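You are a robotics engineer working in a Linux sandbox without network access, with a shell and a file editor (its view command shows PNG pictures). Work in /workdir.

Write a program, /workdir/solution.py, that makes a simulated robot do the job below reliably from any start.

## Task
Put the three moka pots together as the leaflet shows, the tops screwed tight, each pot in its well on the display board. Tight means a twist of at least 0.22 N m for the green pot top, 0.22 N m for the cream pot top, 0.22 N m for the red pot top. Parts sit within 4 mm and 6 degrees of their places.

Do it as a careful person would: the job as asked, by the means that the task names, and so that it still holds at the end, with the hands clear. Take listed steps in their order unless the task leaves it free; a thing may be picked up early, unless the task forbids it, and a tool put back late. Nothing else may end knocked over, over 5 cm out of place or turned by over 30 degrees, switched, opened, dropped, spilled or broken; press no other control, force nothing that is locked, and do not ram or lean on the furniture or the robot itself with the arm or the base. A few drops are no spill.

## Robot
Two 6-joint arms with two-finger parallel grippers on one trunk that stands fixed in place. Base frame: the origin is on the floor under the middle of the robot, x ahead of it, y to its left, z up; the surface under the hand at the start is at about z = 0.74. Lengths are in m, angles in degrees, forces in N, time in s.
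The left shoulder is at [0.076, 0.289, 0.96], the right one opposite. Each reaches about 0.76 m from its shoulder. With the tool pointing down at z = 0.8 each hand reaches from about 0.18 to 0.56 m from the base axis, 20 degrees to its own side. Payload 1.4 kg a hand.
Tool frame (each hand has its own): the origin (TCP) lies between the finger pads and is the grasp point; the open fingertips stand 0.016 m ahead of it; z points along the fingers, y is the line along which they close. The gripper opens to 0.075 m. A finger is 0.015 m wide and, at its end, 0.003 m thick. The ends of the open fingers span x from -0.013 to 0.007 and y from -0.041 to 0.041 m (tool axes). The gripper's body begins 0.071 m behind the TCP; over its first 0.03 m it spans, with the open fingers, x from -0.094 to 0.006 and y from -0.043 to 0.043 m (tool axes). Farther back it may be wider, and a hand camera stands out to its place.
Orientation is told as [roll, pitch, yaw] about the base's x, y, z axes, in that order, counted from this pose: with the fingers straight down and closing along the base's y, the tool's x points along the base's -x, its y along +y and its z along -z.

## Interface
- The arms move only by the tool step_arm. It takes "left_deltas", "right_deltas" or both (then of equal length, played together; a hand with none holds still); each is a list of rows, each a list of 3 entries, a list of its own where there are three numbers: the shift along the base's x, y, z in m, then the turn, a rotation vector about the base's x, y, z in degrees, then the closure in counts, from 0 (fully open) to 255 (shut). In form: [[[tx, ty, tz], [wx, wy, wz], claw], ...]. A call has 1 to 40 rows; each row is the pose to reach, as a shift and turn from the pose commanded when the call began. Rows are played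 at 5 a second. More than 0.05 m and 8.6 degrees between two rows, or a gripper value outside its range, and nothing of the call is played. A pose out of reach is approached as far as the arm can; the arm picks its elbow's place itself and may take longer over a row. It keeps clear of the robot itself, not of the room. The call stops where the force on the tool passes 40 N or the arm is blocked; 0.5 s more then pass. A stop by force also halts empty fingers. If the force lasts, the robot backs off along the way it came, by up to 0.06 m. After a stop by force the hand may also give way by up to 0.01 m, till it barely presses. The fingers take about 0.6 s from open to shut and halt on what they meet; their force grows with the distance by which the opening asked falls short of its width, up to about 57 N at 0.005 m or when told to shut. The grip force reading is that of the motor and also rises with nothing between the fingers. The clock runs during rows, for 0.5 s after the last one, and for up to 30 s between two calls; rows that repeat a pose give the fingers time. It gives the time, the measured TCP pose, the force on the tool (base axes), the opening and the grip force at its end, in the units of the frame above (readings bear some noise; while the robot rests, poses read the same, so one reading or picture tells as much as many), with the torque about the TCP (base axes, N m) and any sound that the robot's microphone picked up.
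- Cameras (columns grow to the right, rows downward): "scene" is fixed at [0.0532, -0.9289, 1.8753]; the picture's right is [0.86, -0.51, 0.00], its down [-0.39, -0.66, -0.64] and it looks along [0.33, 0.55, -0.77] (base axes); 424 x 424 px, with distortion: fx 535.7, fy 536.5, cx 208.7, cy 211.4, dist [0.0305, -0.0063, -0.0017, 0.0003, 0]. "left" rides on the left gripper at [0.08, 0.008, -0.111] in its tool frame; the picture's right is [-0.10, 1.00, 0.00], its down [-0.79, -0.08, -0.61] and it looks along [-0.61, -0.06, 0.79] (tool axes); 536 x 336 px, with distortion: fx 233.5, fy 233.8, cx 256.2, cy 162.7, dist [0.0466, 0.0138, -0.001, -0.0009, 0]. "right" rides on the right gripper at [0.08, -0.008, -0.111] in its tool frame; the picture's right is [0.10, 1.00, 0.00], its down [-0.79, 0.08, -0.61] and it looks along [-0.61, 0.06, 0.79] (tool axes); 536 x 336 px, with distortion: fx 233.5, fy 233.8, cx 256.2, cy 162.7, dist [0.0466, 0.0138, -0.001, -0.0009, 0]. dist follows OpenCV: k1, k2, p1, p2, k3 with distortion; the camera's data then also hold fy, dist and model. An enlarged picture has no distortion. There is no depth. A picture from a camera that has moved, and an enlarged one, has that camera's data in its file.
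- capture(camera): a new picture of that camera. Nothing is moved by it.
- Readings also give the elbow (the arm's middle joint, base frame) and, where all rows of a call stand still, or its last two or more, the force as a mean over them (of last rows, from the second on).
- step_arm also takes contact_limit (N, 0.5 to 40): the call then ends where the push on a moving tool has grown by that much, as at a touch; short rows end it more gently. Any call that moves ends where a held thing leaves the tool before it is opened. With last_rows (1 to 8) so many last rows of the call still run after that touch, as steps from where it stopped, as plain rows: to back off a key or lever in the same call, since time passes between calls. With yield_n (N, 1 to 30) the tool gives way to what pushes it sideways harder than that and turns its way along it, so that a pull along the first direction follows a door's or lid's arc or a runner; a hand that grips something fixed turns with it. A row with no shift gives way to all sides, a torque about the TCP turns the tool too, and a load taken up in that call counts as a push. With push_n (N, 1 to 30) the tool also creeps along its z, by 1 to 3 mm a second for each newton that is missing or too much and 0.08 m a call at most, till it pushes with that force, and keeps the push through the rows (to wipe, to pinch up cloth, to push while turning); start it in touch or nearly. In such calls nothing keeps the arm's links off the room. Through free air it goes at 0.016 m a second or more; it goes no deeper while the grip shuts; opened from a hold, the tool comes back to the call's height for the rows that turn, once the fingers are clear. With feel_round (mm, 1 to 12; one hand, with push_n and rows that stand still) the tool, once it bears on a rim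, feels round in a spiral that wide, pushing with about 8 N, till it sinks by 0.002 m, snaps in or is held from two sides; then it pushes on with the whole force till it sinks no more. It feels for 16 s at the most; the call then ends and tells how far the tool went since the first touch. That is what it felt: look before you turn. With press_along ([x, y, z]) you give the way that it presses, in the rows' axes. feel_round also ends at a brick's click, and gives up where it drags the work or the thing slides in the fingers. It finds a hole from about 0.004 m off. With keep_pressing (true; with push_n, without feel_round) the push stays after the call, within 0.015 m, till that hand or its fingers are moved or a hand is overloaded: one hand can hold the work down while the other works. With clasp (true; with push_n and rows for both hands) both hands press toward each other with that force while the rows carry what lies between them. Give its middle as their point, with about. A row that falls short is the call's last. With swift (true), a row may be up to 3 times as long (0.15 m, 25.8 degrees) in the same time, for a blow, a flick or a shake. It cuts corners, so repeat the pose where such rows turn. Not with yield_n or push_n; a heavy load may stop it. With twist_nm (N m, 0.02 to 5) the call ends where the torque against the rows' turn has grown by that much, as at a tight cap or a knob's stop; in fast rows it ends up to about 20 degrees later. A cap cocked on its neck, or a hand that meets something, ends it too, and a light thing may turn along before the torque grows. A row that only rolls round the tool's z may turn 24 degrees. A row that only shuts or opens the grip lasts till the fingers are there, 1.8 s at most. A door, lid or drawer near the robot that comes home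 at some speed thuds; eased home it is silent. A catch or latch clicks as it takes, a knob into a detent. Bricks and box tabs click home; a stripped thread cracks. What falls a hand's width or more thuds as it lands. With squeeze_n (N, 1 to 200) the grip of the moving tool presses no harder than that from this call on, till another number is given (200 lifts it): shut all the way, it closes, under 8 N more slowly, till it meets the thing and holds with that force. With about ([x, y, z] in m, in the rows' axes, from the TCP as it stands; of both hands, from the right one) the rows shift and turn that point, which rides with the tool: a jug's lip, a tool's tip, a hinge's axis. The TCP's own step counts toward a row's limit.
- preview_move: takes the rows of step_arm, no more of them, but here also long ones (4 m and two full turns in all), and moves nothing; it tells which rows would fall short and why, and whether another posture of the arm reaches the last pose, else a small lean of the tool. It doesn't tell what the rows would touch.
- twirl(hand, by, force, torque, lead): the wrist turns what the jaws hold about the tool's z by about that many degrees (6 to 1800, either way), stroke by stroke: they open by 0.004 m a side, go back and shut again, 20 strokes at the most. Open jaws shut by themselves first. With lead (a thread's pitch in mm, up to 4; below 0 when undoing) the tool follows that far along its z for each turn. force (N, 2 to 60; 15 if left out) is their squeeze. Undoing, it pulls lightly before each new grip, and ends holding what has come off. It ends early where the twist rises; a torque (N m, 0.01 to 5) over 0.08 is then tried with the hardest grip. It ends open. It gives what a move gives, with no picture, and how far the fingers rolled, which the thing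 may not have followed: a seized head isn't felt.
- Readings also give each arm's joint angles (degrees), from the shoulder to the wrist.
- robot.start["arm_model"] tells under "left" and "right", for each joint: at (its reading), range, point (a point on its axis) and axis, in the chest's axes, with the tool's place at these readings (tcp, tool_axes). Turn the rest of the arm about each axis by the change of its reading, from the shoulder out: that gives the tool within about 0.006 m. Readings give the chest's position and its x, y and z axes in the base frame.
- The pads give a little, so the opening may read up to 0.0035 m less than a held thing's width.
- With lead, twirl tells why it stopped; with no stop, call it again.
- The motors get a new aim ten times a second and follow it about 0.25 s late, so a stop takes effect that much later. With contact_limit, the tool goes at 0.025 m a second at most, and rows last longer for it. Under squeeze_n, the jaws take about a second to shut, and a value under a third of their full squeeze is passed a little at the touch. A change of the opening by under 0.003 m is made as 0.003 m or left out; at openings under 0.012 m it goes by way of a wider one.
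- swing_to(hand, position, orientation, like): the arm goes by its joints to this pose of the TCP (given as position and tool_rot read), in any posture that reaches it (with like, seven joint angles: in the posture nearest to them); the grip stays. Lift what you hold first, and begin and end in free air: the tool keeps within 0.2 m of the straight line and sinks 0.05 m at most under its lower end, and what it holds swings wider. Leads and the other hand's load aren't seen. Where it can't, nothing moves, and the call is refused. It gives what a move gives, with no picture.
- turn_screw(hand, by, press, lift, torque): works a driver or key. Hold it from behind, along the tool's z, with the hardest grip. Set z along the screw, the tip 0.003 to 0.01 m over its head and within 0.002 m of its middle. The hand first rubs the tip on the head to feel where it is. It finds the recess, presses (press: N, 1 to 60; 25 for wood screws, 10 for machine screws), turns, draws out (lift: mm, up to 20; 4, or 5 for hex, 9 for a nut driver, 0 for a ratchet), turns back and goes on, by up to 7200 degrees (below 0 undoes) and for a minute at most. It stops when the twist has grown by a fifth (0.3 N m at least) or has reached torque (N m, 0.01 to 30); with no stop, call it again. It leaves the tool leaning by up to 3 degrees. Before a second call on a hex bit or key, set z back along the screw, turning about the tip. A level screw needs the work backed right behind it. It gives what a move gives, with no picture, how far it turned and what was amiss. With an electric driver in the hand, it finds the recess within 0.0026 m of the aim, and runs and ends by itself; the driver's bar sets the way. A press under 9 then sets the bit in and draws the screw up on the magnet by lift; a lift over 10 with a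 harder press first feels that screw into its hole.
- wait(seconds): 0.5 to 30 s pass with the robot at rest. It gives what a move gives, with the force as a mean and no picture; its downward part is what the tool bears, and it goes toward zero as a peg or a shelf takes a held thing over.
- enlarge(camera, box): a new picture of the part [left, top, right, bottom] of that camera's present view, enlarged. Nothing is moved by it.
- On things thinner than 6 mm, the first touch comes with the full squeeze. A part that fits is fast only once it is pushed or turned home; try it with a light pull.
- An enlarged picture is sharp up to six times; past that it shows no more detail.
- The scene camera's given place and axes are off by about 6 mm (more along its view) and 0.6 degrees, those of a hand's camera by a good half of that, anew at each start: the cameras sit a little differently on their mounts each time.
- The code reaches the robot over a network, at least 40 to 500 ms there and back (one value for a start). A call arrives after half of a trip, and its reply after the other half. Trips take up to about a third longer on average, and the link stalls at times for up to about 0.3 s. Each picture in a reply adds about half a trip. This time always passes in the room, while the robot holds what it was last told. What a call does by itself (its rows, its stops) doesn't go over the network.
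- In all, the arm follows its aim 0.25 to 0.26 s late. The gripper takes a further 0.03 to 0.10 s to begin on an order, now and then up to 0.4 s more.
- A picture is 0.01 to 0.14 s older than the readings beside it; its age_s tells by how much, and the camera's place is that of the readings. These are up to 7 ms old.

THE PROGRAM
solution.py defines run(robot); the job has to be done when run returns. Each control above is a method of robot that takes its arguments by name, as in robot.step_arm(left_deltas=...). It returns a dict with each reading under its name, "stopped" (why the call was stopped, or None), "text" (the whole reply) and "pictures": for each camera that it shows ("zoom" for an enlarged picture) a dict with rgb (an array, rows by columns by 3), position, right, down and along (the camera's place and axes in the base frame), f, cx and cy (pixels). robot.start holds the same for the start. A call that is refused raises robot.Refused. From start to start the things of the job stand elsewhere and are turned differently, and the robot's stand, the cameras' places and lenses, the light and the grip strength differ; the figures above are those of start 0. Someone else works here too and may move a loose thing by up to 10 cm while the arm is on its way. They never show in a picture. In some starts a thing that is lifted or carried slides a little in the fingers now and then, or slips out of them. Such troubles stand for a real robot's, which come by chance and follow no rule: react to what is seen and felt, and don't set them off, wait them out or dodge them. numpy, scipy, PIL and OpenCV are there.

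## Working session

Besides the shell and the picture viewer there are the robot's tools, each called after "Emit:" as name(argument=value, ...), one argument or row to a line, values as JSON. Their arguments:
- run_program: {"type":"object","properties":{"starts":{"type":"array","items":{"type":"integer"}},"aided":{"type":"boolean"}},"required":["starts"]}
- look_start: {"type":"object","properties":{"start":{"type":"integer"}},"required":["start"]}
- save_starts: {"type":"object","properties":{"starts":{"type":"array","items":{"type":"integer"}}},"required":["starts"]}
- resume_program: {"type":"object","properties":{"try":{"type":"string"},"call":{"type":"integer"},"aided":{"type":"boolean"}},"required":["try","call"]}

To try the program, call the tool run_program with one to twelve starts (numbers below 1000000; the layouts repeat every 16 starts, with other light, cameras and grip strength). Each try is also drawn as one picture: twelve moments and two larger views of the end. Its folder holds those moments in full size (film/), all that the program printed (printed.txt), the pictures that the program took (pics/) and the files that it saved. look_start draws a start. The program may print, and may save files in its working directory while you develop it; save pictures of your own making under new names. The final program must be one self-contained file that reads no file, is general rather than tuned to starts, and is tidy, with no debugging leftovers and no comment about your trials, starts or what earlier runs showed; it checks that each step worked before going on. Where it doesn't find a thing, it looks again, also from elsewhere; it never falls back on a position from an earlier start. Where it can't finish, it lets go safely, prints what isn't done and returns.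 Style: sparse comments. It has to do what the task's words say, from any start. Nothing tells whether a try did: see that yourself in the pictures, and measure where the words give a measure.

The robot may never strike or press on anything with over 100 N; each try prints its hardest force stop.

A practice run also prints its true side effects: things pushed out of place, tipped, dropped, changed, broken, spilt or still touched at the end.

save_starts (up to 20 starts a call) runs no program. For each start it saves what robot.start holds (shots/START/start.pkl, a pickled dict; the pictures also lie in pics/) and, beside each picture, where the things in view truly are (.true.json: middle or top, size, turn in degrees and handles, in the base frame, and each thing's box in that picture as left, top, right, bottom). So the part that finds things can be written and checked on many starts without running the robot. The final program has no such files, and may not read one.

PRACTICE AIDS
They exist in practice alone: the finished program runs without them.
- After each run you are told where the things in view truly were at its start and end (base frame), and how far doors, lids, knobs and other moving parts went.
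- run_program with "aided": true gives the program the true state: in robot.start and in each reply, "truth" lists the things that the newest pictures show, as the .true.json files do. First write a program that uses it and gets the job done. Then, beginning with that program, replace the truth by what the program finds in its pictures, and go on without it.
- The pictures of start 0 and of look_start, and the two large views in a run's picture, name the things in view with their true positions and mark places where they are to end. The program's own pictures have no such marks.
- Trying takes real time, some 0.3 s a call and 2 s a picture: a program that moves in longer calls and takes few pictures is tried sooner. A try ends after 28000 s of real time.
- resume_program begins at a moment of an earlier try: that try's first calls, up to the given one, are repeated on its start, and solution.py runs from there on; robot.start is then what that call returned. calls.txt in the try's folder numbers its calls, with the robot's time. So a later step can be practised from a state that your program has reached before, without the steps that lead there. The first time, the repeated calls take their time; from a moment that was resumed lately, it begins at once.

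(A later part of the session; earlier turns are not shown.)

```bash
cd /workdir && cat src/j_job.py
```

```text
# ---------------------------------------------------------------- the job

TIGHT = 0.22
TRIES = 3
LOOKOUTS = ((20, 0.22), (10, 0.5), (-25, 0.5), (-55, 0.3), (-25, 0.22))


def folded(arm, swing=50):
    return DEG * np.array([swing * arm.side, -15, 25, -10, 0, 0])


class Job:
    def __init__(self, robot):
        self.room = Room(robot)
        self.planner = Planner(self.room)
        self.steps = [Handling(self.room, pot[kind]) for kind in KINDS for pot in self.room.pots[::-1]]
        self.out = None

    def park(self, arm, swing=50):
        for stop in self.planner.route(arm, folded(arm, swing)):
            arm.bend(stop)
        if self.out is arm:
            self.out = None

    def travel(self, arm, T):
        if self.out not in (None, arm):
            self.park(self.out)
        self.out = arm
        arm.chain.drift(0.03)
        for stop in self.planner.route(arm, arm.chain.solve(arm.aim(T))):
            arm.bend(stop)

    def approach(self, arm, T, entry):
        """Travels to the upper station over T, or as near to it as the arm reaches."""
        far, near = stations(T, entry)
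        poses = (blend(far, near, s) for s in (0, 0.3, 0.6))
        self.travel(arm, next((P for P in poses if arm.chain.angles_for(P, MARGIN / 4) is not None), near))

    def rise(self, arm, height):
        q = self.planner.raised(arm.chain, arm.chain.solve(arm.command), arm.pose[2, 3] + height)
        arm.line(arm.chain.frames(q)[6], 0.008)

    def look_out(self, arm, heading, reach, box=None):
        """Looks from high up at the table, this far from the arm's base."""
        radius = float(np.clip(reach - 0.04, 0.18, 0.38))
        tilt = max(5 * DEG, math.atan2(reach - radius + 0.08, 0.33) - 20 * DEG)
        self.travel(arm, pose(arm.chain.base, rot_z(heading)) @ pose((radius, 0, 0), rot_y(-tilt)))
        return Shot(arm.picture(box), arm.camera)

    def look_round(self, point):
        shots, nearest = [], self.room.nearest_arm(point)
        for arm in sorted(self.room.arms, key=lambda arm: arm is not self.out):
            heading, reach = arm.chain.heading(point), norm((point - arm.chain.base)[:2])
            if arm is nearest or reach < 0.65:
                arm.open_to(Gripper.opening)
                shots += [self.look_out(arm, heading + side / reach, reach + farther, CLOSE)
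                          for side, farther in ((0, 0.03), (0.09, -0.05), (0, -0.13), (-0.09, -0.05))]
        return shots

    def survey(self):
        """Finds all that stands loose, with the scene camera and both hands' cameras."""
        room = self.room
        loose = [thing for thing in room.things if thing.parent is None]
        for arm in sorted(room.arms, key=lambda arm: arm is not self.out):
            self.park(arm, min((50, 80, 110, 135), key=lambda s: room.hidden_by(arm, folded(arm, s)) + 4e-5 * s))
        shots = [room.overview()]
        room.identify(shots, [thing for thing in loose if thing not in room.known])
        for arm in room.arms:
            some = [self.look_out(arm, swing * arm.side * DEG, reach) for swing, reach in LOOKOUTS]
            room.calibrate(arm, some)
            shots += some
        room.identify(shots, loose)
        room.identify(shots, [thing for thing in loose if thing not in room.known])

    def find(self, how):
        """Looks for a missing part round its last place, then everywhere."""
        room, part = self.room, how.part
        if room.board in room.known and part not in room.known and part.local is not None:
            room.retrieve(self.look_round(part.at), part, how.seat(), how.stack()[-1])
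        for thing in (room.board, part):
            if thing not in room.known:
                self.survey()
            if thing not in room.known:
                raise Trouble(f"the {thing.shape.name} was not found")

    def reach(self, arm, how, yaw, tilt):
        """Brings the fingers down at a part, looking twice on the way."""
        arm.open_to(how.free)
        self.approach(arm, how.grasp(yaw, tilt), how.rise())
        self.room.look(arm, [how.part])
        arm.ease(stations(how.grasp(yaw, tilt), how.rise())[1])
        self.room.look(arm, [how.part], CLOSE)
        grasp = how.grasp(yaw, tilt)
        if self.room.clearance([grasp], arm.gap, None, [how.part, *how.beneath()])[0] < 0.002:
            raise Trouble(f"something is in the way at the {how.part.shape.name}")
        arm.creep(above(grasp, 0.006), contact_limit=18)
        arm.creep(grasp, contact_limit=18)

    def hold(self, arm, how):
        arm.grip(Gripper.opening if how.inside else 0, how.squeeze)
        if not how.holds(arm.gap):
            self.room.lose(how.part)
            raise Trouble(f"the fingers missed the {how.part.shape.name}")

    def pick(self, how):
        _, arm, yaw, tilt = self.planner.taking(how)
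        self.reach(arm, how, yaw, tilt)
        self.hold(arm, how)
        how.part.put(inv(arm.pose) @ how.part.pose, spread(1.5, 1.5, 1, 2, 3, 2), arm.chain)
        heights = np.arange(0.02, 0.09, 0.01)
        clear = self.room.clearance([above(arm.pose, h) for h in heights], arm.gap, self.room.load(arm))
        self.rise(arm, heights[np.argmax(clear > 0.004)])

    def check(self, arm, how, box, *others):
        """Makes sure of the part in the hand, which may have slid."""
        if not how.holds(arm.gap):
            raise Trouble(f"the {how.part.shape.name} slipped")
        self.room.estimate.loosen(how.part, spread(1.5, 0.3, 1.5, 1, 3, 0))
        self.room.look(arm, [how.part, *others], box)

    def place(self, arm, how):
        """Puts the held part into its seat or, if that is out of reach, on a free spot."""
        part = how.part
        spot, yaw = self.planner.putting(arm, how, [None, *self.planner.spots(how, arm)])
        entry, short = (0, -0.0005) if spot else (how.entry, how.short)

        def hand():
            return how.hand(part.local, spot, yaw)

        def stuck():
            return (arm.pose - hand())[2, 3] > how.stuck

        if not spot:
            self.travel(arm, self.planner.beside(arm, stations(hand(), entry)[0]))
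            self.check(arm, how, None, how.board, how.stack()[-1])
        self.approach(arm, hand(), entry)
        self.check(arm, how, None)
        for _ in range(3):
            arm.ease(stations(hand(), entry)[1])
            self.check(arm, how, CLOSE)
            arm.creep(above(hand(), entry + 0.003))
            arm.creep(above(hand(), short))
            if stuck():
                arm.stir(0.004)
            if not stuck():
                break
        arm.grip(how.free)
        self.leave(arm, how, hand() @ part.local)

    def leave(self, arm, how, place):
        """Draws back from a part and looks at it, in doubt from another side too."""
        room, part = self.room, how.part
        part.put(place, spread(2, 2, 2.5, 3, 3, 3))
        room.estimate.loosen(how.pot["boiler"], spread(1, 1, 0, 0, 0, 0))
        self.rise(arm, how.depth + 0.012)
        if abs(arm.gap - how.free) > 0.01:
            arm.grip(how.free)
        if room.look(arm, [part], CLOSE) < SURE or not how.sits():
            self.rise(arm, 0.04)
            self.travel(arm, self.planner.beside(arm, arm.pose))
            room.estimate.loosen(part, spread(2, 2, 2, 1, 1, 0))
            room.look(arm, [part])

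    def press_home(self, how):
        """Pushes down the high side of a part that is cocked in its seat."""
        part, arm = how.part, self.room.nearest_arm(how.part.at)

        def fingers(T):
            high = part.mark + (part.shape.radius - 0.003) * unit(part.pose[2, :3] * (1, 1, 0))
            return pose(apply(T, high) + Gripper.tip * UP, rot_z(arm.chain.heading(part.at)))

        arm.open_to(how.free)
        self.approach(arm, fingers(part.pose), 0)
        self.room.look(arm, [part])
        arm.open_to(0.004)
        arm.ease(stations(fingers(part.pose), 0)[1])
        home = pose(how.seat(), righting(part.pose) @ part.pose[:3, :3])
        with contextlib.suppress(Stopped):
            for T in (part.pose, home):
                arm.creep(fingers(T), contact_limit=18)
        self.rise(arm, 0.02)
        self.leave(arm, how, home)

    def stroke(self, arm, how, yaw, angle):
        """Turns a top clockwise, pressing it down so that its well brakes the boiler; gives the last twist."""
        push, twists = 24 - 2 * how.part.shape.size, []
        self.hold(arm, how)
        turns = np.linspace(0, angle, math.ceil(angle / DEG / 8) + 1)
        for chunk in np.array_split(turns, math.ceil(len(turns) / 5)):
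            arm.play([arm.aim(above(how.grasp(yaw - turn, 0), -how.press)) for turn in chunk])
            how.press = float(np.clip(how.press + (push - arm.force[2]) / 4000, 0.002, 0.025))
            twists.append(arm.torque[2])
        arm.move(how.grasp(yaw - angle, 0))
        arm.grip(how.free)
        how.part.local = how.part.local @ pose(R=rot_z(-angle))
        for thing, cov in ((how.board, spread(1, 1, 0, 0, 0, 0.5)), (how.base, spread(1, 1, 0, 0, 0, 0)),
                           (how.part, spread(0.5, 0.5, 1.5, 0.5, 0.5, 0))):
            self.room.estimate.loosen(thing, cov)
        return np.mean(twists[-3:]) - max(arm.torque[2], 0)

    def turn(self, how, tight):
        """Screws a top tight, then turns the whole pot on in its well till the handle points as in the leaflet."""
        arm, yaw, span = self.planner.turning(how)
        self.reach(arm, how, yaw, 0)
        play = 2 * DEG
        for _ in range(math.ceil(10 * math.pi / span)):
            angle = min(span, (how.askew() + play) % (2 * math.pi)) if tight else span
            tight |= self.stroke(arm, how, yaw, angle) > 1.25 * TIGHT
            if tight and abs(how.askew() + play) < 1.5 * DEG:
                break
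            back = np.linspace(yaw - angle, yaw, math.ceil(angle / DEG / 8) + 1)
            arm.play([arm.aim(how.grasp(y, 0)) for y in back])
            self.room.look(arm, [how.part], CLOSE)
            arm.move(how.grasp(yaw, 0))
        self.rise(arm, how.depth + 0.012)
        yaw = max((yaw, yaw - span), key=lambda y: abs(wrap(yaw_of(how.part.pose) - y)))
        self.approach(arm, how.grasp(yaw, 0), how.depth)
        self.room.look(arm, [how.part])
        if not (tight and how.sits(screwed=True)):
            raise Trouble(f"the {how.part.shape.name} did not screw down")
        how.settle(screwed=True)

    def screw(self, how):
        self.turn(how, tight=False)
        for _ in range(2):
            if abs(how.askew()) > 4 * DEG:
                self.turn(how, tight=True)

    def mount(self, how):
        for count in range(6):
            self.find(how)
            if how.sits():
                how.settle()
                if how.inside:
                    self.screw(how)
                return
            if how.cocked() and count < 2:
                self.press_home(how)
                continue
            if not how.part.held:
                self.pick(how)
            self.place(self.out, how)
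        raise Trouble(f"the {how.part.shape.name} did not go into its place")

    def set_down(self, arm, how):
        """Lowers what the hand holds by touch, on to a free spot if there is a way to one."""
        part = how.part
        with contextlib.suppress(Trouble):
            spot, yaw = self.planner.putting(arm, how, self.planner.spots(how, arm))
            self.travel(arm, above(how.hand(part.local, spot, yaw), 0.04))
        with contextlib.suppress(Trouble):
            lowest = apply(part.pose, part.shape.skin)[:, 2].min()
            arm.move(above(arm.pose, TABLE - 0.002 - lowest), 0.004, contact_limit=14)
        arm.grip(how.free)
        part.put(part.pose, spread(3, 3, 3, 3, 3, 3))
        self.rise(arm, how.depth + 0.02)

    def recover(self, arm, how):
        part = how.part
        with contextlib.suppress(Trouble):
            if not part.held:
                arm.grip(how.free)
            self.rise(arm, 0.02 + (0 if part.held else how.depth))
        if part.held and not how.holds(arm.gap):
            self.room.lose(part.put(pose((*part.at[:2], TABLE)), np.zeros((6, 6))))

    def next_step(self):
        """The steps come in the leaflet's order; one that keeps failing waits for the others of its kind."""
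        firsts = [next((how for how in self.steps if how.pot is pot and not how.done()), None)
                  for pot in self.room.pots[::-1]]
        return min((how for how in firsts if how and how.failures < 2 * TRIES), default=None,
                   key=lambda how: (KINDS.index(how.part.shape.kind), how.failures // TRIES))

    def work(self):
        self.survey()
        self.planner.note_table()
        while how := self.next_step():
            try:
                how.mounted = False
                self.unload(how if {how.part, how.board} <= set(self.room.known) else None)
                self.mount(how)
                how.mounted = True
            except Trouble as trouble:
                print(f"{how.part.shape.name}: {trouble}")
                how.failures += 1
                if self.out:
                    self.recover(self.out, how)

    def unload(self, but=None):
        for how in self.steps:
            if how.part.held and how is not but:
                self.set_down(self.out, how)

    def withdraw(self):
        self.unload()
        if self.out:
            self.park(self.out)


def run(robot):
    job = Job(robot)
    for stage in (job.work, job.withdraw):
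        try:
            stage()
        except (Trouble, robot.Refused) as trouble:
            print(f"stopped: {trouble}")
    missing = [how.part.shape.name for how in job.steps if not how.done()]
    print("not done: " + ", ".join(missing) if missing else "all three pots are put together")
```

Emit:
run_program(
  starts=[64,65,66,67,68,69],
  aided=true,
)

```text
start 64: the program ran to its end; ended at 1441 s after 889 calls; force stops 0; side effects: none; picture: runs/025_start64/film.png
truly, at the start (base frame, m): beech display board middle [0.355, -0.156, 0.749], turned -93.0 degrees; small boiler middle [0.558, 0.042, 0.766], turned -31.0 degrees; small coffee funnel middle [0.638, -0.257, 0.762], turned -94.0 degrees; small filter plate middle [0.484, -0.089, 0.762], turned -87.0 degrees; green pot lid middle [0.403, -0.566, 0.754], turned 165.0 degrees; medium boiler middle [0.327, 0.13, 0.77], turned -156.0 degrees; medium coffee funnel middle [0.485, 0.139, 0.766], turned -80.0 degrees; medium filter plate middle [0.489, -0.169, 0.762], turned -87.0 degrees; cream pot lid middle [0.36, 0.243, 0.754], turned -81.0 degrees; large boiler middle [0.697, 0.085, 0.774], turned 73.0 degrees; large coffee funnel middle [0.563, -0.164, 0.776], turned -87.0 degrees; large filter plate middle [0.494, -0.249, 0.762], turned -87.0 degrees; red pot lid middle [0.571, 0.239, 0.754], turned -96.0 degrees; green pot top middle [0.576, -0.369, 0.773], turned -26.0 degrees; cream pot top middle [0.396, -0.447, 0.777], turned -156.0 degrees; red pot top middle [0.54, -0.53, 0.781], turned 58.0 degrees
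truly, at the end (base frame, m): beech display board middle [0.355, -0.156, 0.749], turned -93.0 degrees; small boiler middle [0.332, 0.123, 0.766], turned -142.0 degrees; small coffee funnel middle [0.638, -0.257, 0.762], turned -94.0 degrees; small filter plate middle [0.484, -0.089, 0.762], turned -87.0 degrees; green pot lid middle [0.403, -0.566, 0.754], turned 165.0 degrees; medium boiler middle [0.377, 0.055, 0.782], turned -163.0 degrees; medium coffee funnel middle [0.485, 0.139, 0.766], turned -80.0 degrees; medium filter plate middle [0.489, -0.169, 0.762], turned -87.0 degrees; cream pot lid middle [0.36, 0.243, 0.754], turned -81.0 degrees; large boiler middle [0.352, -0.287, 0.786], turned 38.0 degrees; large coffee funnel middle [0.352, -0.287, 0.791], turned 15.0 degrees; large filter plate middle [0.352, -0.287, 0.822], turned -53.0 degrees; red pot lid middle [0.571, 0.239, 0.754], turned -96.0 degrees; green pot top middle [0.576, -0.369, 0.773], turned -26.0 degrees; cream pot top middle [0.396, -0.447, 0.777], turned -156.0 degrees; red pot top middle [0.54, -0.53, 0.781], turned 58.0 degrees
large boiler: let fall on purpose
large boiler: the large boiler was not found
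large boiler: the large boiler was not found
medium boiler: the medium boiler is not where it was
medium boiler: let fall on purpose
medium boiler: the medium boiler was not found
small boiler: let fall on purpose
small boiler: the small boiler did not go into its place
small boiler: the small boiler did not go into its place
medium boiler: the medium boiler was not found
small boiler: the small boiler did not go into its place
large funnel: let fall on purpose
large plate: let fall on purpose
not done: medium boiler, small boiler, medium funnel, small funnel, medium plate, small plate, red top, cream top, green top, red lid, cream lid, green lid

start 65: the program ran to its end; ended at 834 s after 522 calls; force stops 0; side effects: none; picture: runs/025_start65/film.png
truly, at the start (base frame, m): beech display board middle [0.323, -0.068, 0.749], turned -92.0 degrees; small boiler middle [0.308, 0.346, 0.766], turned -130.0 degrees; small coffee funnel middle [0.57, -0.132, 0.768], turned -81.0 degrees; small filter plate middle [0.473, 0.015, 0.762], turned -81.0 degrees; green pot lid middle [0.293, -0.462, 0.754], turned 10.0 degrees; medium boiler middle [0.521, 0.142, 0.77], turned 164.0 degrees; medium coffee funnel middle [0.573, 0.027, 0.766], turned -81.0 degrees; medium filter plate middle [0.485, -0.064, 0.762], turned -81.0 degrees; cream pot lid middle [0.326, 0.207, 0.754], turned 99.0 degrees; large boiler middle [0.644, 0.191, 0.774], turned 92.0 degrees; large coffee funnel middle [0.558, -0.053, 0.776], turned -81.0 degrees; large filter plate middle [0.497, -0.143, 0.762], turned -81.0 degrees; red pot lid middle [0.548, 0.307, 0.754], turned 36.0 degrees; green pot top middle [0.561, -0.25, 0.773], turned -7.0 degrees; cream pot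 top middle [0.313, -0.339, 0.777], turned 9.0 degrees; red pot top middle [0.518, -0.401, 0.781], turned -128.0 degrees
truly, at the end (base frame, m): beech display board middle [0.323, -0.068, 0.749], turned -92.0 degrees; small boiler middle [0.333, 0.066, 0.778], turned 164.0 degrees; small coffee funnel middle [0.333, 0.066, 0.783], turned -60.0 degrees; small filter plate middle [0.334, 0.067, 0.806], turned 26.0 degrees; green pot lid middle [0.293, -0.462, 0.754], turned 10.0 degrees; medium boiler middle [0.329, -0.062, 0.782], turned 129.0 degrees; medium coffee funnel middle [0.329, -0.063, 0.787], turned 34.0 degrees; medium filter plate middle [0.329, -0.063, 0.814], turned -84.0 degrees; cream pot lid middle [0.326, 0.207, 0.754], turned 99.0 degrees; large boiler middle [0.323, -0.197, 0.786], turned 44.0 degrees; large coffee funnel middle [0.323, -0.197, 0.791], turned -85.0 degrees; large filter plate middle [0.322, -0.197, 0.822], turned -70.0 degrees; red pot lid middle [0.548, 0.307, 0.754], turned 36.0 degrees; green pot top middle [0.561, -0.25, 0.773], turned -7.0 degrees; cream pot top middle [0.313, -0.339, 0.777], turned 9.0 degrees; red pot top middle [0.518, -0.401, 0.781], turned -128.0 degrees
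large boiler: let fall on purpose
medium boiler: let fall on purpose
small boiler: the small boiler is not where it was
small boiler: let fall on purpose
large funnel: let fall on purpose
medium funnel: let fall on purpose
small funnel: let fall on purpose
large plate: let fall on purpose
medium plate: let fall on purpose
small plate: let fall on purpose
not done: red top, cream top, green top, red lid, cream lid, green lid

start 66: the program ran to its end; ended at 1163 s after 727 calls; force stops 0; side effects: none; picture: runs/025_start66/film.png
truly, at the start (base frame, m): beech display board middle [0.275, -0.024, 0.749], turned -97.0 degrees; small boiler middle [0.52, 0.265, 0.766], turned -147.0 degrees; small coffee funnel middle [0.532, -0.128, 0.762], turned -98.0 degrees; small filter plate middle [0.411, 0.06, 0.762], turned -90.0 degrees; green pot lid middle [0.323, -0.436, 0.754], turned 123.0 degrees; medium boiler middle [0.241, 0.288, 0.77], turned 76.0 degrees; medium coffee funnel middle [0.519, 0.06, 0.766], turned -94.0 degrees; medium filter plate middle [0.411, -0.02, 0.762], turned -90.0 degrees; cream pot lid middle [0.221, 0.428, 0.754], turned 100.0 degrees; large boiler middle [0.372, 0.302, 0.774], turned -81.0 degrees; large coffee funnel middle [0.485, -0.02, 0.776], turned -90.0 degrees; large filter plate middle [0.411, -0.1, 0.762], turned -90.0 degrees; red pot lid middle [0.354, 0.427, 0.754], turned -122.0 degrees; green pot top middle [0.435, -0.241, 0.773], turned -4.0 degrees; cream pot top middle [0.264, -0.3, 0.777], turned 34.0 degrees; red pot top middle [0.526, -0.375, 0.781], turned -99.0 degrees
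truly, at the end (base frame, m): beech display board middle [0.275, -0.024, 0.749], turned -97.0 degrees; small boiler middle [0.297, 0.11, 0.778], turned -179.0 degrees; small coffee funnel middle [0.447, -0.049, 0.76], turned -104.0 degrees; small filter plate middle [0.411, 0.06, 0.762], turned -90.0 degrees; green pot lid middle [0.323, -0.436, 0.754], turned 123.0 degrees; medium boiler middle [0.244, 0.232, 0.77], turned 106.0 degrees; medium coffee funnel middle [0.519, 0.06, 0.766], turned -94.0 degrees; medium filter plate middle [0.411, -0.021, 0.762], turned -89.0 degrees; cream pot lid middle [0.221, 0.428, 0.754], turned 100.0 degrees; large boiler middle [0.34, 0.191, 0.784], turned -103.0 degrees; large coffee funnel middle [0.485, -0.02, 0.776], turned -89.0 degrees; large filter plate middle [0.411, -0.1, 0.762], turned -90.0 degrees; red pot lid middle [0.354, 0.427, 0.754], turned -122.0 degrees; green pot top middle [0.435, -0.241, 0.773], turned -4.0 degrees; cream pot top middle [0.264, -0.3, 0.777], turned 34.0 degrees; red pot top middle [0.526, -0.375, 0.781], turned -99.0 degrees
large boiler: let fall on purpose
large boiler: the fingers missed the large boiler
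large boiler: the large boiler was not found
medium boiler: let fall on purpose
medium boiler: the medium boiler did not go into its place
medium boiler: the medium boiler did not go into its place
small boiler: let fall on purpose
large boiler: the large boiler was not found
medium boiler: the medium boiler did not go into its place
small funnel: let fall on purpose
small funnel: no way was found to take the small funnel
small funnel: no way was found to take the small funnel
small funnel: no way was found to take the small funnel
not done: large boiler, medium boiler, large funnel, medium funnel, small funnel, large plate, medium plate, small plate, red top, cream top, green top, red lid, cream lid, green lid

start 67: the program ran to its end; ended at 1200 s after 581 calls; force stops 0; side effects: none; picture: runs/025_start67/film.png
truly, at the start (base frame, m): beech display board middle [0.358, -0.087, 0.749], turned -92.0 degrees; small boiler middle [0.502, 0.079, 0.766], turned -117.0 degrees; small coffee funnel middle [0.576, -0.196, 0.768], turned -87.0 degrees; small filter plate middle [0.494, -0.04, 0.762], turned -87.0 degrees; green pot lid middle [0.33, -0.544, 0.754], turned 102.0 degrees; medium boiler middle [0.335, 0.179, 0.77], turned -117.0 degrees; medium coffee funnel middle [0.604, 0.072, 0.766], turned -59.0 degrees; medium filter plate middle [0.498, -0.12, 0.762], turned -87.0 degrees; cream pot lid middle [0.339, 0.326, 0.754], turned 18.0 degrees; large boiler middle [0.49, 0.205, 0.774], turned -99.0 degrees; large coffee funnel middle [0.572, -0.117, 0.776], turned -87.0 degrees; large filter plate middle [0.502, -0.2, 0.762], turned -87.0 degrees; red pot lid middle [0.722, 0.218, 0.754], turned 93.0 degrees; green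 pot top middle [0.541, -0.306, 0.773], turned 0.0 degrees; cream pot top middle [0.445, -0.466, 0.777], turned -79.0 degrees; red pot top middle [0.627, -0.415, 0.781], turned -33.0 degrees
truly, at the end (base frame, m): beech display board middle [0.358, -0.087, 0.749], turned -92.0 degrees; small boiler middle [0.367, 0.049, 0.778], turned -102.0 degrees; small coffee funnel middle [0.367, 0.048, 0.783], turned -58.0 degrees; small filter plate middle [0.368, 0.047, 0.806], turned -38.0 degrees; green pot lid middle [0.33, -0.544, 0.754], turned 102.0 degrees; medium boiler middle [0.364, -0.081, 0.782], turned -33.0 degrees; medium coffee funnel middle [0.364, -0.082, 0.787], turned -86.0 degrees; medium filter plate middle [0.365, -0.084, 0.814], turned -23.0 degrees; cream pot lid middle [0.339, 0.326, 0.754], turned 18.0 degrees; large boiler middle [0.36, -0.217, 0.786], turned -110.0 degrees; large coffee funnel middle [0.36, -0.216, 0.791], turned -163.0 degrees; large filter plate middle [0.451, -0.207, 0.747], turned -84.0 degrees; red pot lid middle [0.722, 0.218, 0.754], turned 93.0 degrees; green pot top middle [0.541, -0.306, 0.773], turned 0.0 degrees; cream pot top middle [0.445, -0.466, 0.777], turned -79.0 degrees; red pot top middle [0.627, -0.415, 0.781], turned -33.0 degrees
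large boiler: let fall on purpose
medium boiler: let fall on purpose
small boiler: let fall on purpose
small boiler: stopped in row 11 (left hand): the held thing left the tool; the commanded pose is now the measured one
small boiler: the small boiler is not where it was
large funnel: let fall on purpose
medium funnel: let fall on purpose
small funnel: let fall on purpose
large plate: let fall on purpose
large plate: something is in the way at the large plate
large plate: no way was found to take the large plate
medium plate: let fall on purpose
small plate: let fall on purpose
small plate: a pose is out of the right arm's reach
large plate: no way was found to take the large plate
not done: large plate, red top, cream top, green top, red lid, cream lid, green lid

start 68: the program ran to its end; ended at 882 s after 490 calls; force stops 0; side effects: none; picture: runs/025_start68/film.png
truly, at the start (base frame, m): beech display board middle [0.304, -0.147, 0.749], turned -91.0 degrees; small boiler middle [0.521, 0.077, 0.766], turned -86.0 degrees; small coffee funnel middle [0.535, -0.191, 0.768], turned -92.0 degrees; small filter plate middle [0.467, -0.029, 0.762], turned -92.0 degrees; green pot lid middle [0.396, -0.614, 0.754], turned -80.0 degrees; medium boiler middle [0.299, 0.13, 0.77], turned -48.0 degrees; medium coffee funnel middle [0.541, -0.031, 0.772], turned -92.0 degrees; medium filter plate middle [0.464, -0.109, 0.762], turned -92.0 degrees; cream pot lid middle [0.305, 0.3, 0.754], turned -180.0 degrees; large boiler middle [0.421, 0.189, 0.774], turned -88.0 degrees; large coffee funnel middle [0.538, -0.111, 0.776], turned -92.0 degrees; large filter plate middle [0.461, -0.189, 0.762], turned -92.0 degrees; red pot lid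 middle [0.472, 0.331, 0.754], turned 97.0 degrees; green pot top middle [0.462, -0.324, 0.773], turned -32.0 degrees; cream pot top middle [0.315, -0.439, 0.777], turned 168.0 degrees; red pot top middle [0.535, -0.494, 0.781], turned -71.0 degrees
truly, at the end (base frame, m): beech display board middle [0.304, -0.147, 0.749], turned -91.0 degrees; small boiler middle [0.313, -0.012, 0.778], turned -107.0 degrees; small coffee funnel middle [0.416, -0.146, 0.754], turned -176.0 degrees; small filter plate middle [0.467, -0.029, 0.762], turned -92.0 degrees; green pot lid middle [0.396, -0.614, 0.754], turned -80.0 degrees; medium boiler middle [0.308, -0.142, 0.782], turned 172.0 degrees; medium coffee funnel middle [0.308, -0.142, 0.787], turned -87.0 degrees; medium filter plate middle [0.398, -0.102, 0.744], turned 3.0 degrees; cream pot lid middle [0.305, 0.3, 0.754], turned -180.0 degrees; large boiler middle [0.306, -0.277, 0.786], turned -121.0 degrees; large filter plate middle [0.305, -0.277, 0.822], turned -39.0 degrees; green pot top middle [0.462, -0.324, 0.773], turned -32.0 degrees; cream pot top middle [0.315, -0.439, 0.777], turned 168.0 degrees; red pot top middle [0.535, -0.494, 0.781], turned -71.0 degrees
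large boiler: let fall on purpose
medium boiler: let fall on purpose
small boiler: let fall on purpose
large funnel: let fall on purpose
medium funnel: let fall on purpose
small funnel: let fall on purpose
small funnel: no way was found to take the small funnel
small funnel: no way was found to take the small funnel
small funnel: no way was found to take the small funnel
large plate: let fall on purpose
large plate: the large plate is not where it was
medium plate: the medium plate is not where it was
medium plate: let fall on purpose
medium plate: no way was found to take the medium plate
medium plate: no way was found to take the medium plate
not done: small funnel, medium plate, small plate, red top, cream top, green top, red lid, cream lid, green lid

start 69: the program ran to its end; ended at 1241 s after 645 calls; force stops 0; side effects: none; picture: runs/025_start69/film.png
truly, at the start (base frame, m): beech display board middle [0.335, -0.11, 0.749], turned -85.0 degrees; small boiler middle [0.465, 0.115, 0.766], turned -94.0 degrees; small coffee funnel middle [0.562, -0.204, 0.762], turned -66.0 degrees; small filter plate middle [0.461, -0.04, 0.762], turned -90.0 degrees; green pot lid middle [0.283, -0.395, 0.754], turned -14.0 degrees; medium boiler middle [0.306, 0.158, 0.77], turned -88.0 degrees; medium coffee funnel middle [0.562, -0.096, 0.766], turned -107.0 degrees; medium filter plate middle [0.461, -0.12, 0.762], turned -90.0 degrees; cream pot lid middle [0.301, 0.278, 0.754], turned -52.0 degrees; large boiler middle [0.432, 0.234, 0.774], turned 164.0 degrees; large coffee funnel middle [0.575, 0.161, 0.77], turned 96.0 degrees; large filter plate middle [0.461, -0.2, 0.762], turned -90.0 degrees; red pot lid middle [0.574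, 0.328, 0.754], turned 96.0 degrees; green pot top middle [0.535, -0.319, 0.773], turned -51.0 degrees; cream pot top middle [0.401, -0.441, 0.777], turned 65.0 degrees; red pot top middle [0.547, -0.458, 0.781], turned -94.0 degrees
truly, at the end (base frame, m): beech display board middle [0.335, -0.11, 0.749], turned -85.0 degrees; small boiler middle [0.327, 0.025, 0.778], turned -106.0 degrees; small coffee funnel middle [0.327, 0.026, 0.783], turned -102.0 degrees; small filter plate middle [0.326, 0.025, 0.809], turned -69.0 degrees; green pot lid middle [0.283, -0.395, 0.754], turned -14.0 degrees; medium boiler middle [0.339, -0.103, 0.782], turned -9.0 degrees; medium filter plate middle [0.339, -0.103, 0.814], turned -73.0 degrees; cream pot lid middle [0.301, 0.278, 0.754], turned -52.0 degrees; large boiler middle [0.352, -0.237, 0.786], turned 128.0 degrees; large coffee funnel middle [0.352, -0.238, 0.791], turned 73.0 degrees; large filter plate middle [0.352, -0.237, 0.822], turned -108.0 degrees; red pot lid middle [0.574, 0.328, 0.754], turned 96.0 degrees; green pot top middle [0.535, -0.319, 0.773], turned -51.0 degrees; cream pot top middle [0.401, -0.441, 0.777], turned 65.0 degrees; red pot top middle [0.547, -0.458, 0.781], turned -94.0 degrees
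large boiler: let fall on purpose
large boiler: the large boiler is not where it was
medium boiler: let fall on purpose
small boiler: let fall on purpose
large funnel: let fall on purpose
medium funnel: let fall on purpose
small funnel: let fall on purpose
large plate: let fall on purpose
medium plate: let fall on purpose
small plate: let fall on purpose
not done: red top, cream top, green top, red lid, cream lid, green lid
```

```bash
cd /workdir && cat dev.py && grep "DROP\|retrieve\|scores\|PICK\|TROUBLE\|put \|SEATED\|END" runs/025_start64/log.txt | cut -c1-260 | head -80
```

```text
# ======================= development harness (not part of the solution)
import pickle,time,traceback,sys
np.set_printoptions(precision=1,suppress=True,linewidth=220,sign=' ')
cv2.setNumThreads(1)
def _tname(n):
    k=n.split()[-1]
    if k=='board': return 'display board'
    if k not in KINDS: return n
    return n.split()[0]+' '+k
def _tpose(t):
    c=np.array(t['centre']);c[2]=t['foot_top_z'][0];R=rot_z(t['yaw']*DEG)
    if 'pot top' in t['name']: c-=R@(.011,0,0)
    return pose(c,R)
class Spy:
    def __init__(s,robot): s.r=robot;s.start=robot.start;s.Refused=robot.Refused;s.truth={};s.n=0;s.pics=0;s.t=0;s.rec=[];s.note(s.start)
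    def note(s,r):
        t=r.get('truth');s.t=r.get('t',s.t)
        if t:
            for x in (t['things'] if isinstance(t,dict) else t): s.truth[_tname(x['name'])]=x
        extra={k:v for k,v in r.items() if not k.startswith(('left','right','chest')) and k not in('t','text','pictures','truth','arm_model','stops so far') and v}
        if extra: LOG('EVENT',extra)
        return r
    def __getattr__(s,k):
        def f(**kw):
            s.n+=1;r=getattr(s.r,k)(**kw);s.pics+=bool(r.get('pictures'))
            s.rec.append((k,kw,{**r,'pictures':{c:{**p,'rgb':s.pics} for c,p in r.get('pictures',{}).items()}}))
            return s.note(r)
        return f
_log=[];_S=None
def LOG(*a):
    _log.append(('#%d p%d t%.0f '%(_S.n,_S.pics,_S.t) if _S else '')+' '.join(map(str,a)))
def _wrap(cls,name,before=None,after=None):
    f=getattr(cls,name)
    def g(*a,**k):
        if before: before(*a,**k)
        try: r=f(*a,**k)
        except Trouble as e:
            if not getattr(e,'told',0): e.told=1;LOG('TROUBLE in',name,e)
            raise
        if after: after(r,*a,**k)
        return r
    setattr(cls,name,g)
def _tilt(T): return math.acos(min(1,T[2,2]))/DEG
def _cmp(t):
    tr=_S.truth.get(t.shape.name);s='%s %s tilt %.1f'%(t.shape.name,t.at*1e3,_tilt(t.pose))+(' yaw %.0f'%(yaw_of(t.pose)/DEG) if t.shape.kind in('top','board','boiler') else '')
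    if tr: s+=' | err %s tilt %s yaw %.0f'%((t.at-_tpose(tr)[:3,3])*1e3,tr['tilt'],tr['yaw'])
    return s
def _arm(a): return '%s lag %s %.1f F %s Tz %.2f gap %.1f'%(a.name[0],(a.read[:3,3]-a.command[:3,3])*1e3,rotvec(a.read[:3,:3]@a.command[:3,:3].T)[2]/DEG,a.force,a.torque[2],a.gap*1e3)
_sights={};_tw=[]
def _learned(r,room,*a,**k): _sights.clear();_sights.update(r)
def _looked(r,room,arm,at,box=None):
    for t in at: t is room.board and _sights.get(t,(0,))[0]>.5 or LOG('  see','%.2f %.2f'%_sights.get(t,(0,0))[:2],_cmp(t),'slid %s'%(motion(_ih[0],t.local,np.array([0,0,-.012]))*([1e3]*3+[1/DEG]*3))[:5] if t.held else '')
    bad=[t.shape.name+' %.2f'%s.quality for t,s in _sights.items() if s.share>.5 and not s.credible]
    if bad or not at: LOG('  credible',sum(s.credible for s in _sights.values()),'doubt',bad)
def _identified(r,room,shots,wanted,*a):
    e={t.shape.name:(t.at-_tpose(_S.truth[t.shape.name])[:3,3])*1e3 for t in wanted if t in room.known and t.shape.name in _S.truth}
    LOG('identify',len(shots),'missing',[t.shape.name for t in wanted if t not in room.known],'WRONG '*any(norm(v)>25 for v in e.values())+str([n for n,v in e.items() if norm(v)>25]),'median err',np.median(list(e.values()),0) if e else '')
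def _stroked(r,j,arm,how,*a):
    b=_S.truth.get(how.base.shape.name);LOG(' stroke',' '.join('%.0f'%(x/DEG) for x in a[:2]),'%.2f'%r,*_tw[1:],'press %.0f'%(how.press*1e3),'boiler yaw before',b and b['yaw'])
def _sits(r,how,*a,**k):
    off=how.misfit(*a,**k)[0]
    if norm(off)<.03 and not how.part.held: LOG(' seated' if r else ' NOT SEATED',how.part.shape.name,off*1e3,'%.1f'%_tilt(inv(how.base.pose)@how.part.pose),'base',_cmp(how.base))
_rc={};_limit=[4,10]
def _recov(j,arm,how):
    LOG('RECOVER');_rc[how.part]=_rc.get(how.part,0)+1
    if _rc[how.part]>=_limit[0]: how.failures=99
    if sum(_rc.values())>_limit[1]: raise RuntimeError('dev abort')
_wrap(Room,'learn',None,_learned);_wrap(Room,'look',None,_looked);_wrap(Room,'identify',None,_identified)
_wrap(Planner,'taking',None,lambda p,j,how:LOG('PICK',how.part.shape.name,p.arm.name,'tilt %.0f yaw %.0f cost %.0f'%(p.tilt/DEG,p.yaw/DEG,p.cost)))
_wrap(Planner,'putting',None,lambda p,j,*a:LOG(' put',p[0] and (p[0][0]*1e3,round(p[0][1]/DEG)),'yaw %.0f'%(p[1]/DEG)))
_wrap(Room,'retrieve',None,lambda r,room,shots,t,*s:LOG('retrieve',t in room.known,_cmp(t)))
_wrap(Handling,'sits',None,_sits);_wrap(Job,'mount');_wrap(Job,'recover',_recov);_wrap(Job,'look_round',lambda j,p:LOG('FIND',p*1e3));_wrap(Job,'set_down',lambda *a:LOG('EVENT set down'))
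_wrap(Job,'stroke',lambda *a:_tw.clear(),_stroked);_wrap(Job,'turn',lambda j,how,**k:LOG('TURN',how.part.shape.name))
_wrap(Arm,'play',None,lambda r,a,*x,**k:_tw.append('%.2f/%.1f/%.0f'%(a.torque[2],rotvec(a.read[:3,:3]@a.command[:3,:3].T)[2]/DEG,a.force[2])))
_wrap(Arm,'creep',None,lambda r,a,T,**k:LOG('  creep miss',(a.pose[:3,3]-T[:3,3])*1e3,_arm(a)))
_wrap(Arm,'stir',None,lambda r,a,*x:LOG('  STIR',_arm(a)))
_wrap(Job,'hold',None,lambda r,j,a,how:LOG('  hold %.1f'%((a.gap-how.width)*1e3),_arm(a)))
_ih=[np.eye(4)]
_wrap(Job,'pick',None,lambda r,j,how:_ih.__setitem__(0,how.part.local.copy()))
_wrap(Job,'check',lambda j,a,how,*x:abs(a.gap-_g[0])>.0005 and (LOG('  GAP %.1f -> %.1f'%(_g[0]*1e3,a.gap*1e3)),_g.__setitem__(0,a.gap)));_g=[0]
_wrap(Job,'hold',None,lambda r,j,a,how:_g.__setitem__(0,a.gap));_wrap(Job,'press_home',lambda *a:LOG('EVENT press home'))
_judge=judge;_sc=[]
def judge(shots,shape,T,*a):
    s=_judge(shots,shape,T,*a);t=_S.truth.get(shape.name)
    if t: _sc.append((s,norm(apply(T,shape.mark/2)-t['centre'])*1e3,_tilt(T)))
    return s
_wrap(Room,'retrieve',lambda *a:_sc.clear(),lambda *a:LOG('scores',*['%.2f d%.0f t%.0f;'%s for s in sorted(_sc)[::-1][:2]+[s for s in sorted(_sc)[::-1] if s[1]>30][:1]]))
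def _verdict():
    T=_S.truth;b=T.get('display board');out=[]
    for i in range(3 if b else 0):
        w=apply(_tpose(b),Board.wells[i]);h=.752+.052+.008*i
        for k,z in zip(KINDS,(.752,.7612,h-.0016,h-.01,h-.01+.061+.008*i)):
            t=T[Round(k,i).name];d=(_tpose(t)[:3,3]-(*w[:2],z))*1e3
            if KINDS.index(k)>KINDS.index(UPTO): continue
            if norm(d)>3.3 or t['tilt']>3 or (k=='top' and abs(wrap((t['yaw']-b['yaw'])*DEG))>4*DEG): out.append('%s %s tilt %s yaw %.0f'%(Round(k,i).name,d,t['tilt'],t['yaw']-b['yaw']))
    return out
UPTO='lid';_run=run
def run(robot):
    global _S
    _S=Spy(robot);t0=time.process_time()
    try: _run(_S)
    except Exception: LOG('CRASH',traceback.format_exc());print(traceback.format_exc()[-500:])
    LOG('END cpu %.0f'%(time.process_time()-t0),_verdict());open('log.txt','w').write('\n'.join(_log)+'\n')
    pickle.dump((_S.start,_S.rec),open('rec.pkl','wb'))
#38 p25 t56 PICK large boiler left tilt 55 yaw -28 cost 60
#51 p27 t107 EVENT DROP large boiler [ 614.     3.1  784.5]
#53 p27 t110 TROUBLE in mount let fall on purpose
#71 p35 t128 retrieve False large boiler [ 616.4    1.7  740. ] tilt 0.0 yaw -0 | err [  2.4   4.7  10. ] tilt 41 yaw 67
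#71 p35 t128 scores 0.27 d163 t101; 0.25 d4 t101; 0.27 d163 t101;
#109 p60 t201 TROUBLE in mount the large boiler was not found
#128 p68 t249 retrieve False large boiler [ 616.4    1.7  740. ] tilt 0.0 yaw -0 | err [  2.4   4.7  10. ] tilt 41 yaw 67
#128 p68 t249 scores 0.26 d163 t101; 0.23 d4 t101; 0.26 d163 t101;
#166 p93 t320 TROUBLE in mount the large boiler was not found
#168 p93 t353 PICK medium boiler right tilt 15 yaw 58 cost 18
#173 p95 t362 TROUBLE in look the medium boiler is not where it was
#192 p103 t385 retrieve True medium boiler [ 387.1   96.7  739.6] tilt 0.2 yaw 0 | err [ 2.1  0.7 -0.4] tilt 0 yaw -156
#192 p103 t385 scores 0.68 d2 t0; 0.57 d6 t0; 0.32 d136 t0;
#192 p103 t385 PICK medium boiler right tilt 15 yaw 50 cost 20
#204 p105 t418 EVENT DROP medium boiler [ 380.8   45.5  782.7]
#206 p105 t421 TROUBLE in mount let fall on purpose
#224 p113 t439 retrieve False medium boiler [ 382.3   47.   740. ] tilt 0.0 yaw -0 | err [ 5.3 -8.   6. ] tilt 25 yaw -163
#224 p113 t439 scores 0.26 d16 t0; 0.26 d16 t0; 0.21 d85 t101;
#262 p138 t511 TROUBLE in mount the medium boiler was not found
#264 p138 t543 PICK small boiler left tilt 25 yaw -27 cost 27
#275 p140 t566 EVENT DROP small boiler [ 535.4   42.   812.3]
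#277 p140 t569 TROUBLE in mount let fall on purpose
#295 p148 t586 retrieve True small boiler [ 494.3   66.6  739.2] tilt 0.2 yaw 0 | err [ 2.3  0.6 -0.8] tilt 0 yaw -30
#295 p148 t586 scores 0.70 d2 t0; 0.58 d6 t0; 0.30 d120 t0;
#295 p148 t586 PICK small boiler left tilt 0 yaw 82 cost 13
#305 p150 t617  put (array([ 335.,  125.,  740.]), 0) yaw -32
#320 p154 t635 PICK small boiler left tilt 0 yaw -33 cost 0
#329 p156 t653  put (array([ 335.,  125.,  740.]), 0) yaw -32
#342 p160 t666 PICK small boiler left tilt 0 yaw -33 cost 0
#351 p162 t682  put (array([ 335.,  125.,  740.]), 0) yaw -32
#364 p166 t694 PICK small boiler left tilt 0 yaw -33 cost 0
#373 p168 t712  put (array([ 335.,  125.,  740.]), 0) yaw -32
#386 p172 t724 PICK small boiler left tilt 0 yaw -32 cost 0
#395 p174 t742  put (array([ 335.,  125.,  740.]), 0) yaw -32
#408 p178 t755 PICK small boiler left tilt 0 yaw -33 cost 0
#417 p180 t771  put (array([ 335.,  125.,  740.]), 0) yaw -32
#430 p184 t783 TROUBLE in mount the small boiler did not go into its place
#432 p184 t785 PICK small boiler left tilt 0 yaw -33 cost 0
#441 p186 t800  put (array([ 335.,  125.,  740.]), 0) yaw -32
#454 p190 t812 PICK small boiler left tilt 0 yaw -33 cost 0
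#463 p192 t830  put (array([ 335.,  125.,  740.]), 0) yaw -32
#476 p196 t842 PICK small boiler left tilt 0 yaw -32 cost 0
#485 p198 t860  put (array([ 335.,  125.,  740.]), 0) yaw -32
#498 p202 t873 PICK small boiler left tilt 0 yaw -33 cost 0
#507 p204 t891  put (array([ 335.,  125.,  740.]), 0) yaw -32
#520 p208 t903 PICK small boiler left tilt 0 yaw -33 cost 0
#529 p210 t920  put (array([ 335.,  125.,  740.]), 0) yaw -32
#542 p214 t931 PICK small boiler left tilt 0 yaw -33 cost 0
#551 p216 t950  put (array([ 335.,  125.,  740.]), 0) yaw -32
#564 p220 t964 TROUBLE in mount the small boiler did not go into its place
#583 p228 t982 retrieve True large boiler [ 604.5    7.3  738.9] tilt 0.6 yaw -0 | err [ 1.5  1.3 -1.1] tilt 0 yaw 72
#583 p228 t982 scores 0.57 d3 t0; 0.42 d13 t0; 0.17 d185 t0;
#583 p228 t982 PICK large boiler left tilt 45 yaw -28 cost 52
#593 p230 t1010  put None yaw -63
#625 p242 t1044 retrieve False medium boiler [ 382.3   47.   740. ] tilt 0.0 yaw -0 | err [ 5.3 -8.   6. ] tilt 25 yaw -163
#625 p242 t1044 scores 0.27 d12 t0; 0.27 d12 t0; 0.21 d85 t101;
#663 p267 t1115 TROUBLE in mount the medium boiler was not found
#665 p267 t1147 PICK small boiler left tilt 0 yaw -33 cost 0
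#675 p269 t1169  put (array([ 335.,  125.,  740.]), 0) yaw -32
#688 p273 t1181 PICK small boiler left tilt 0 yaw -33 cost 0
#697 p275 t1197  put (array([ 335.,  125.,  740.]), 0) yaw -32
#710 p279 t1208 PICK small boiler left tilt 0 yaw -33 cost 0
#719 p281 t1226  put (array([ 335.,  125.,  740.]), 0) yaw -32
#732 p285 t1238 PICK small boiler left tilt 0 yaw -33 cost 0
#741 p287 t1253  put (array([ 335.,  125.,  740.]), 0) yaw -32
#754 p291 t1265 PICK small boiler left tilt 0 yaw -32 cost 0
#763 p293 t1282  put (array([ 335.,  125.,  740.]), 0) yaw -32
#776 p297 t1294 PICK small boiler left tilt 0 yaw -33 cost 0
#785 p299 t1310  put (array([ 335.,  125.,  740.]), 0) yaw -32
#798 p303 t1322 TROUBLE in mount the small boiler did not go into its place
#800 p303 t1325 PICK large funnel right tilt 20 yaw 15 cost 21
#812 p305 t1344 EVENT DROP large funnel [ 522.4 -188.8  783.1]
#814 p305 t1347 TROUBLE in mount let fall on purpose
#823 p309 t1353 retrieve True large funnel [ 522.5 -188.8  745. ] tilt 0.4 | err [ 3.5  2.2 -1. ] tilt 0 yaw -87
#823 p309 t1353 scores 0.75 d4 t0; 0.70 d11 t0; 0.28 d77 t0;
#823 p309 t1353 PICK large funnel right tilt 0 yaw -96 cost 12
#832 p311 t1371  put None yaw 3
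#844 p315 t1386 PICK large plate right tilt 0 yaw -33 cost 4
#856 p317 t1401 EVENT DROP large plate [ 482.4 -249.2  783.6]
#858 p317 t1404 TROUBLE in mount let fall on purpose
```

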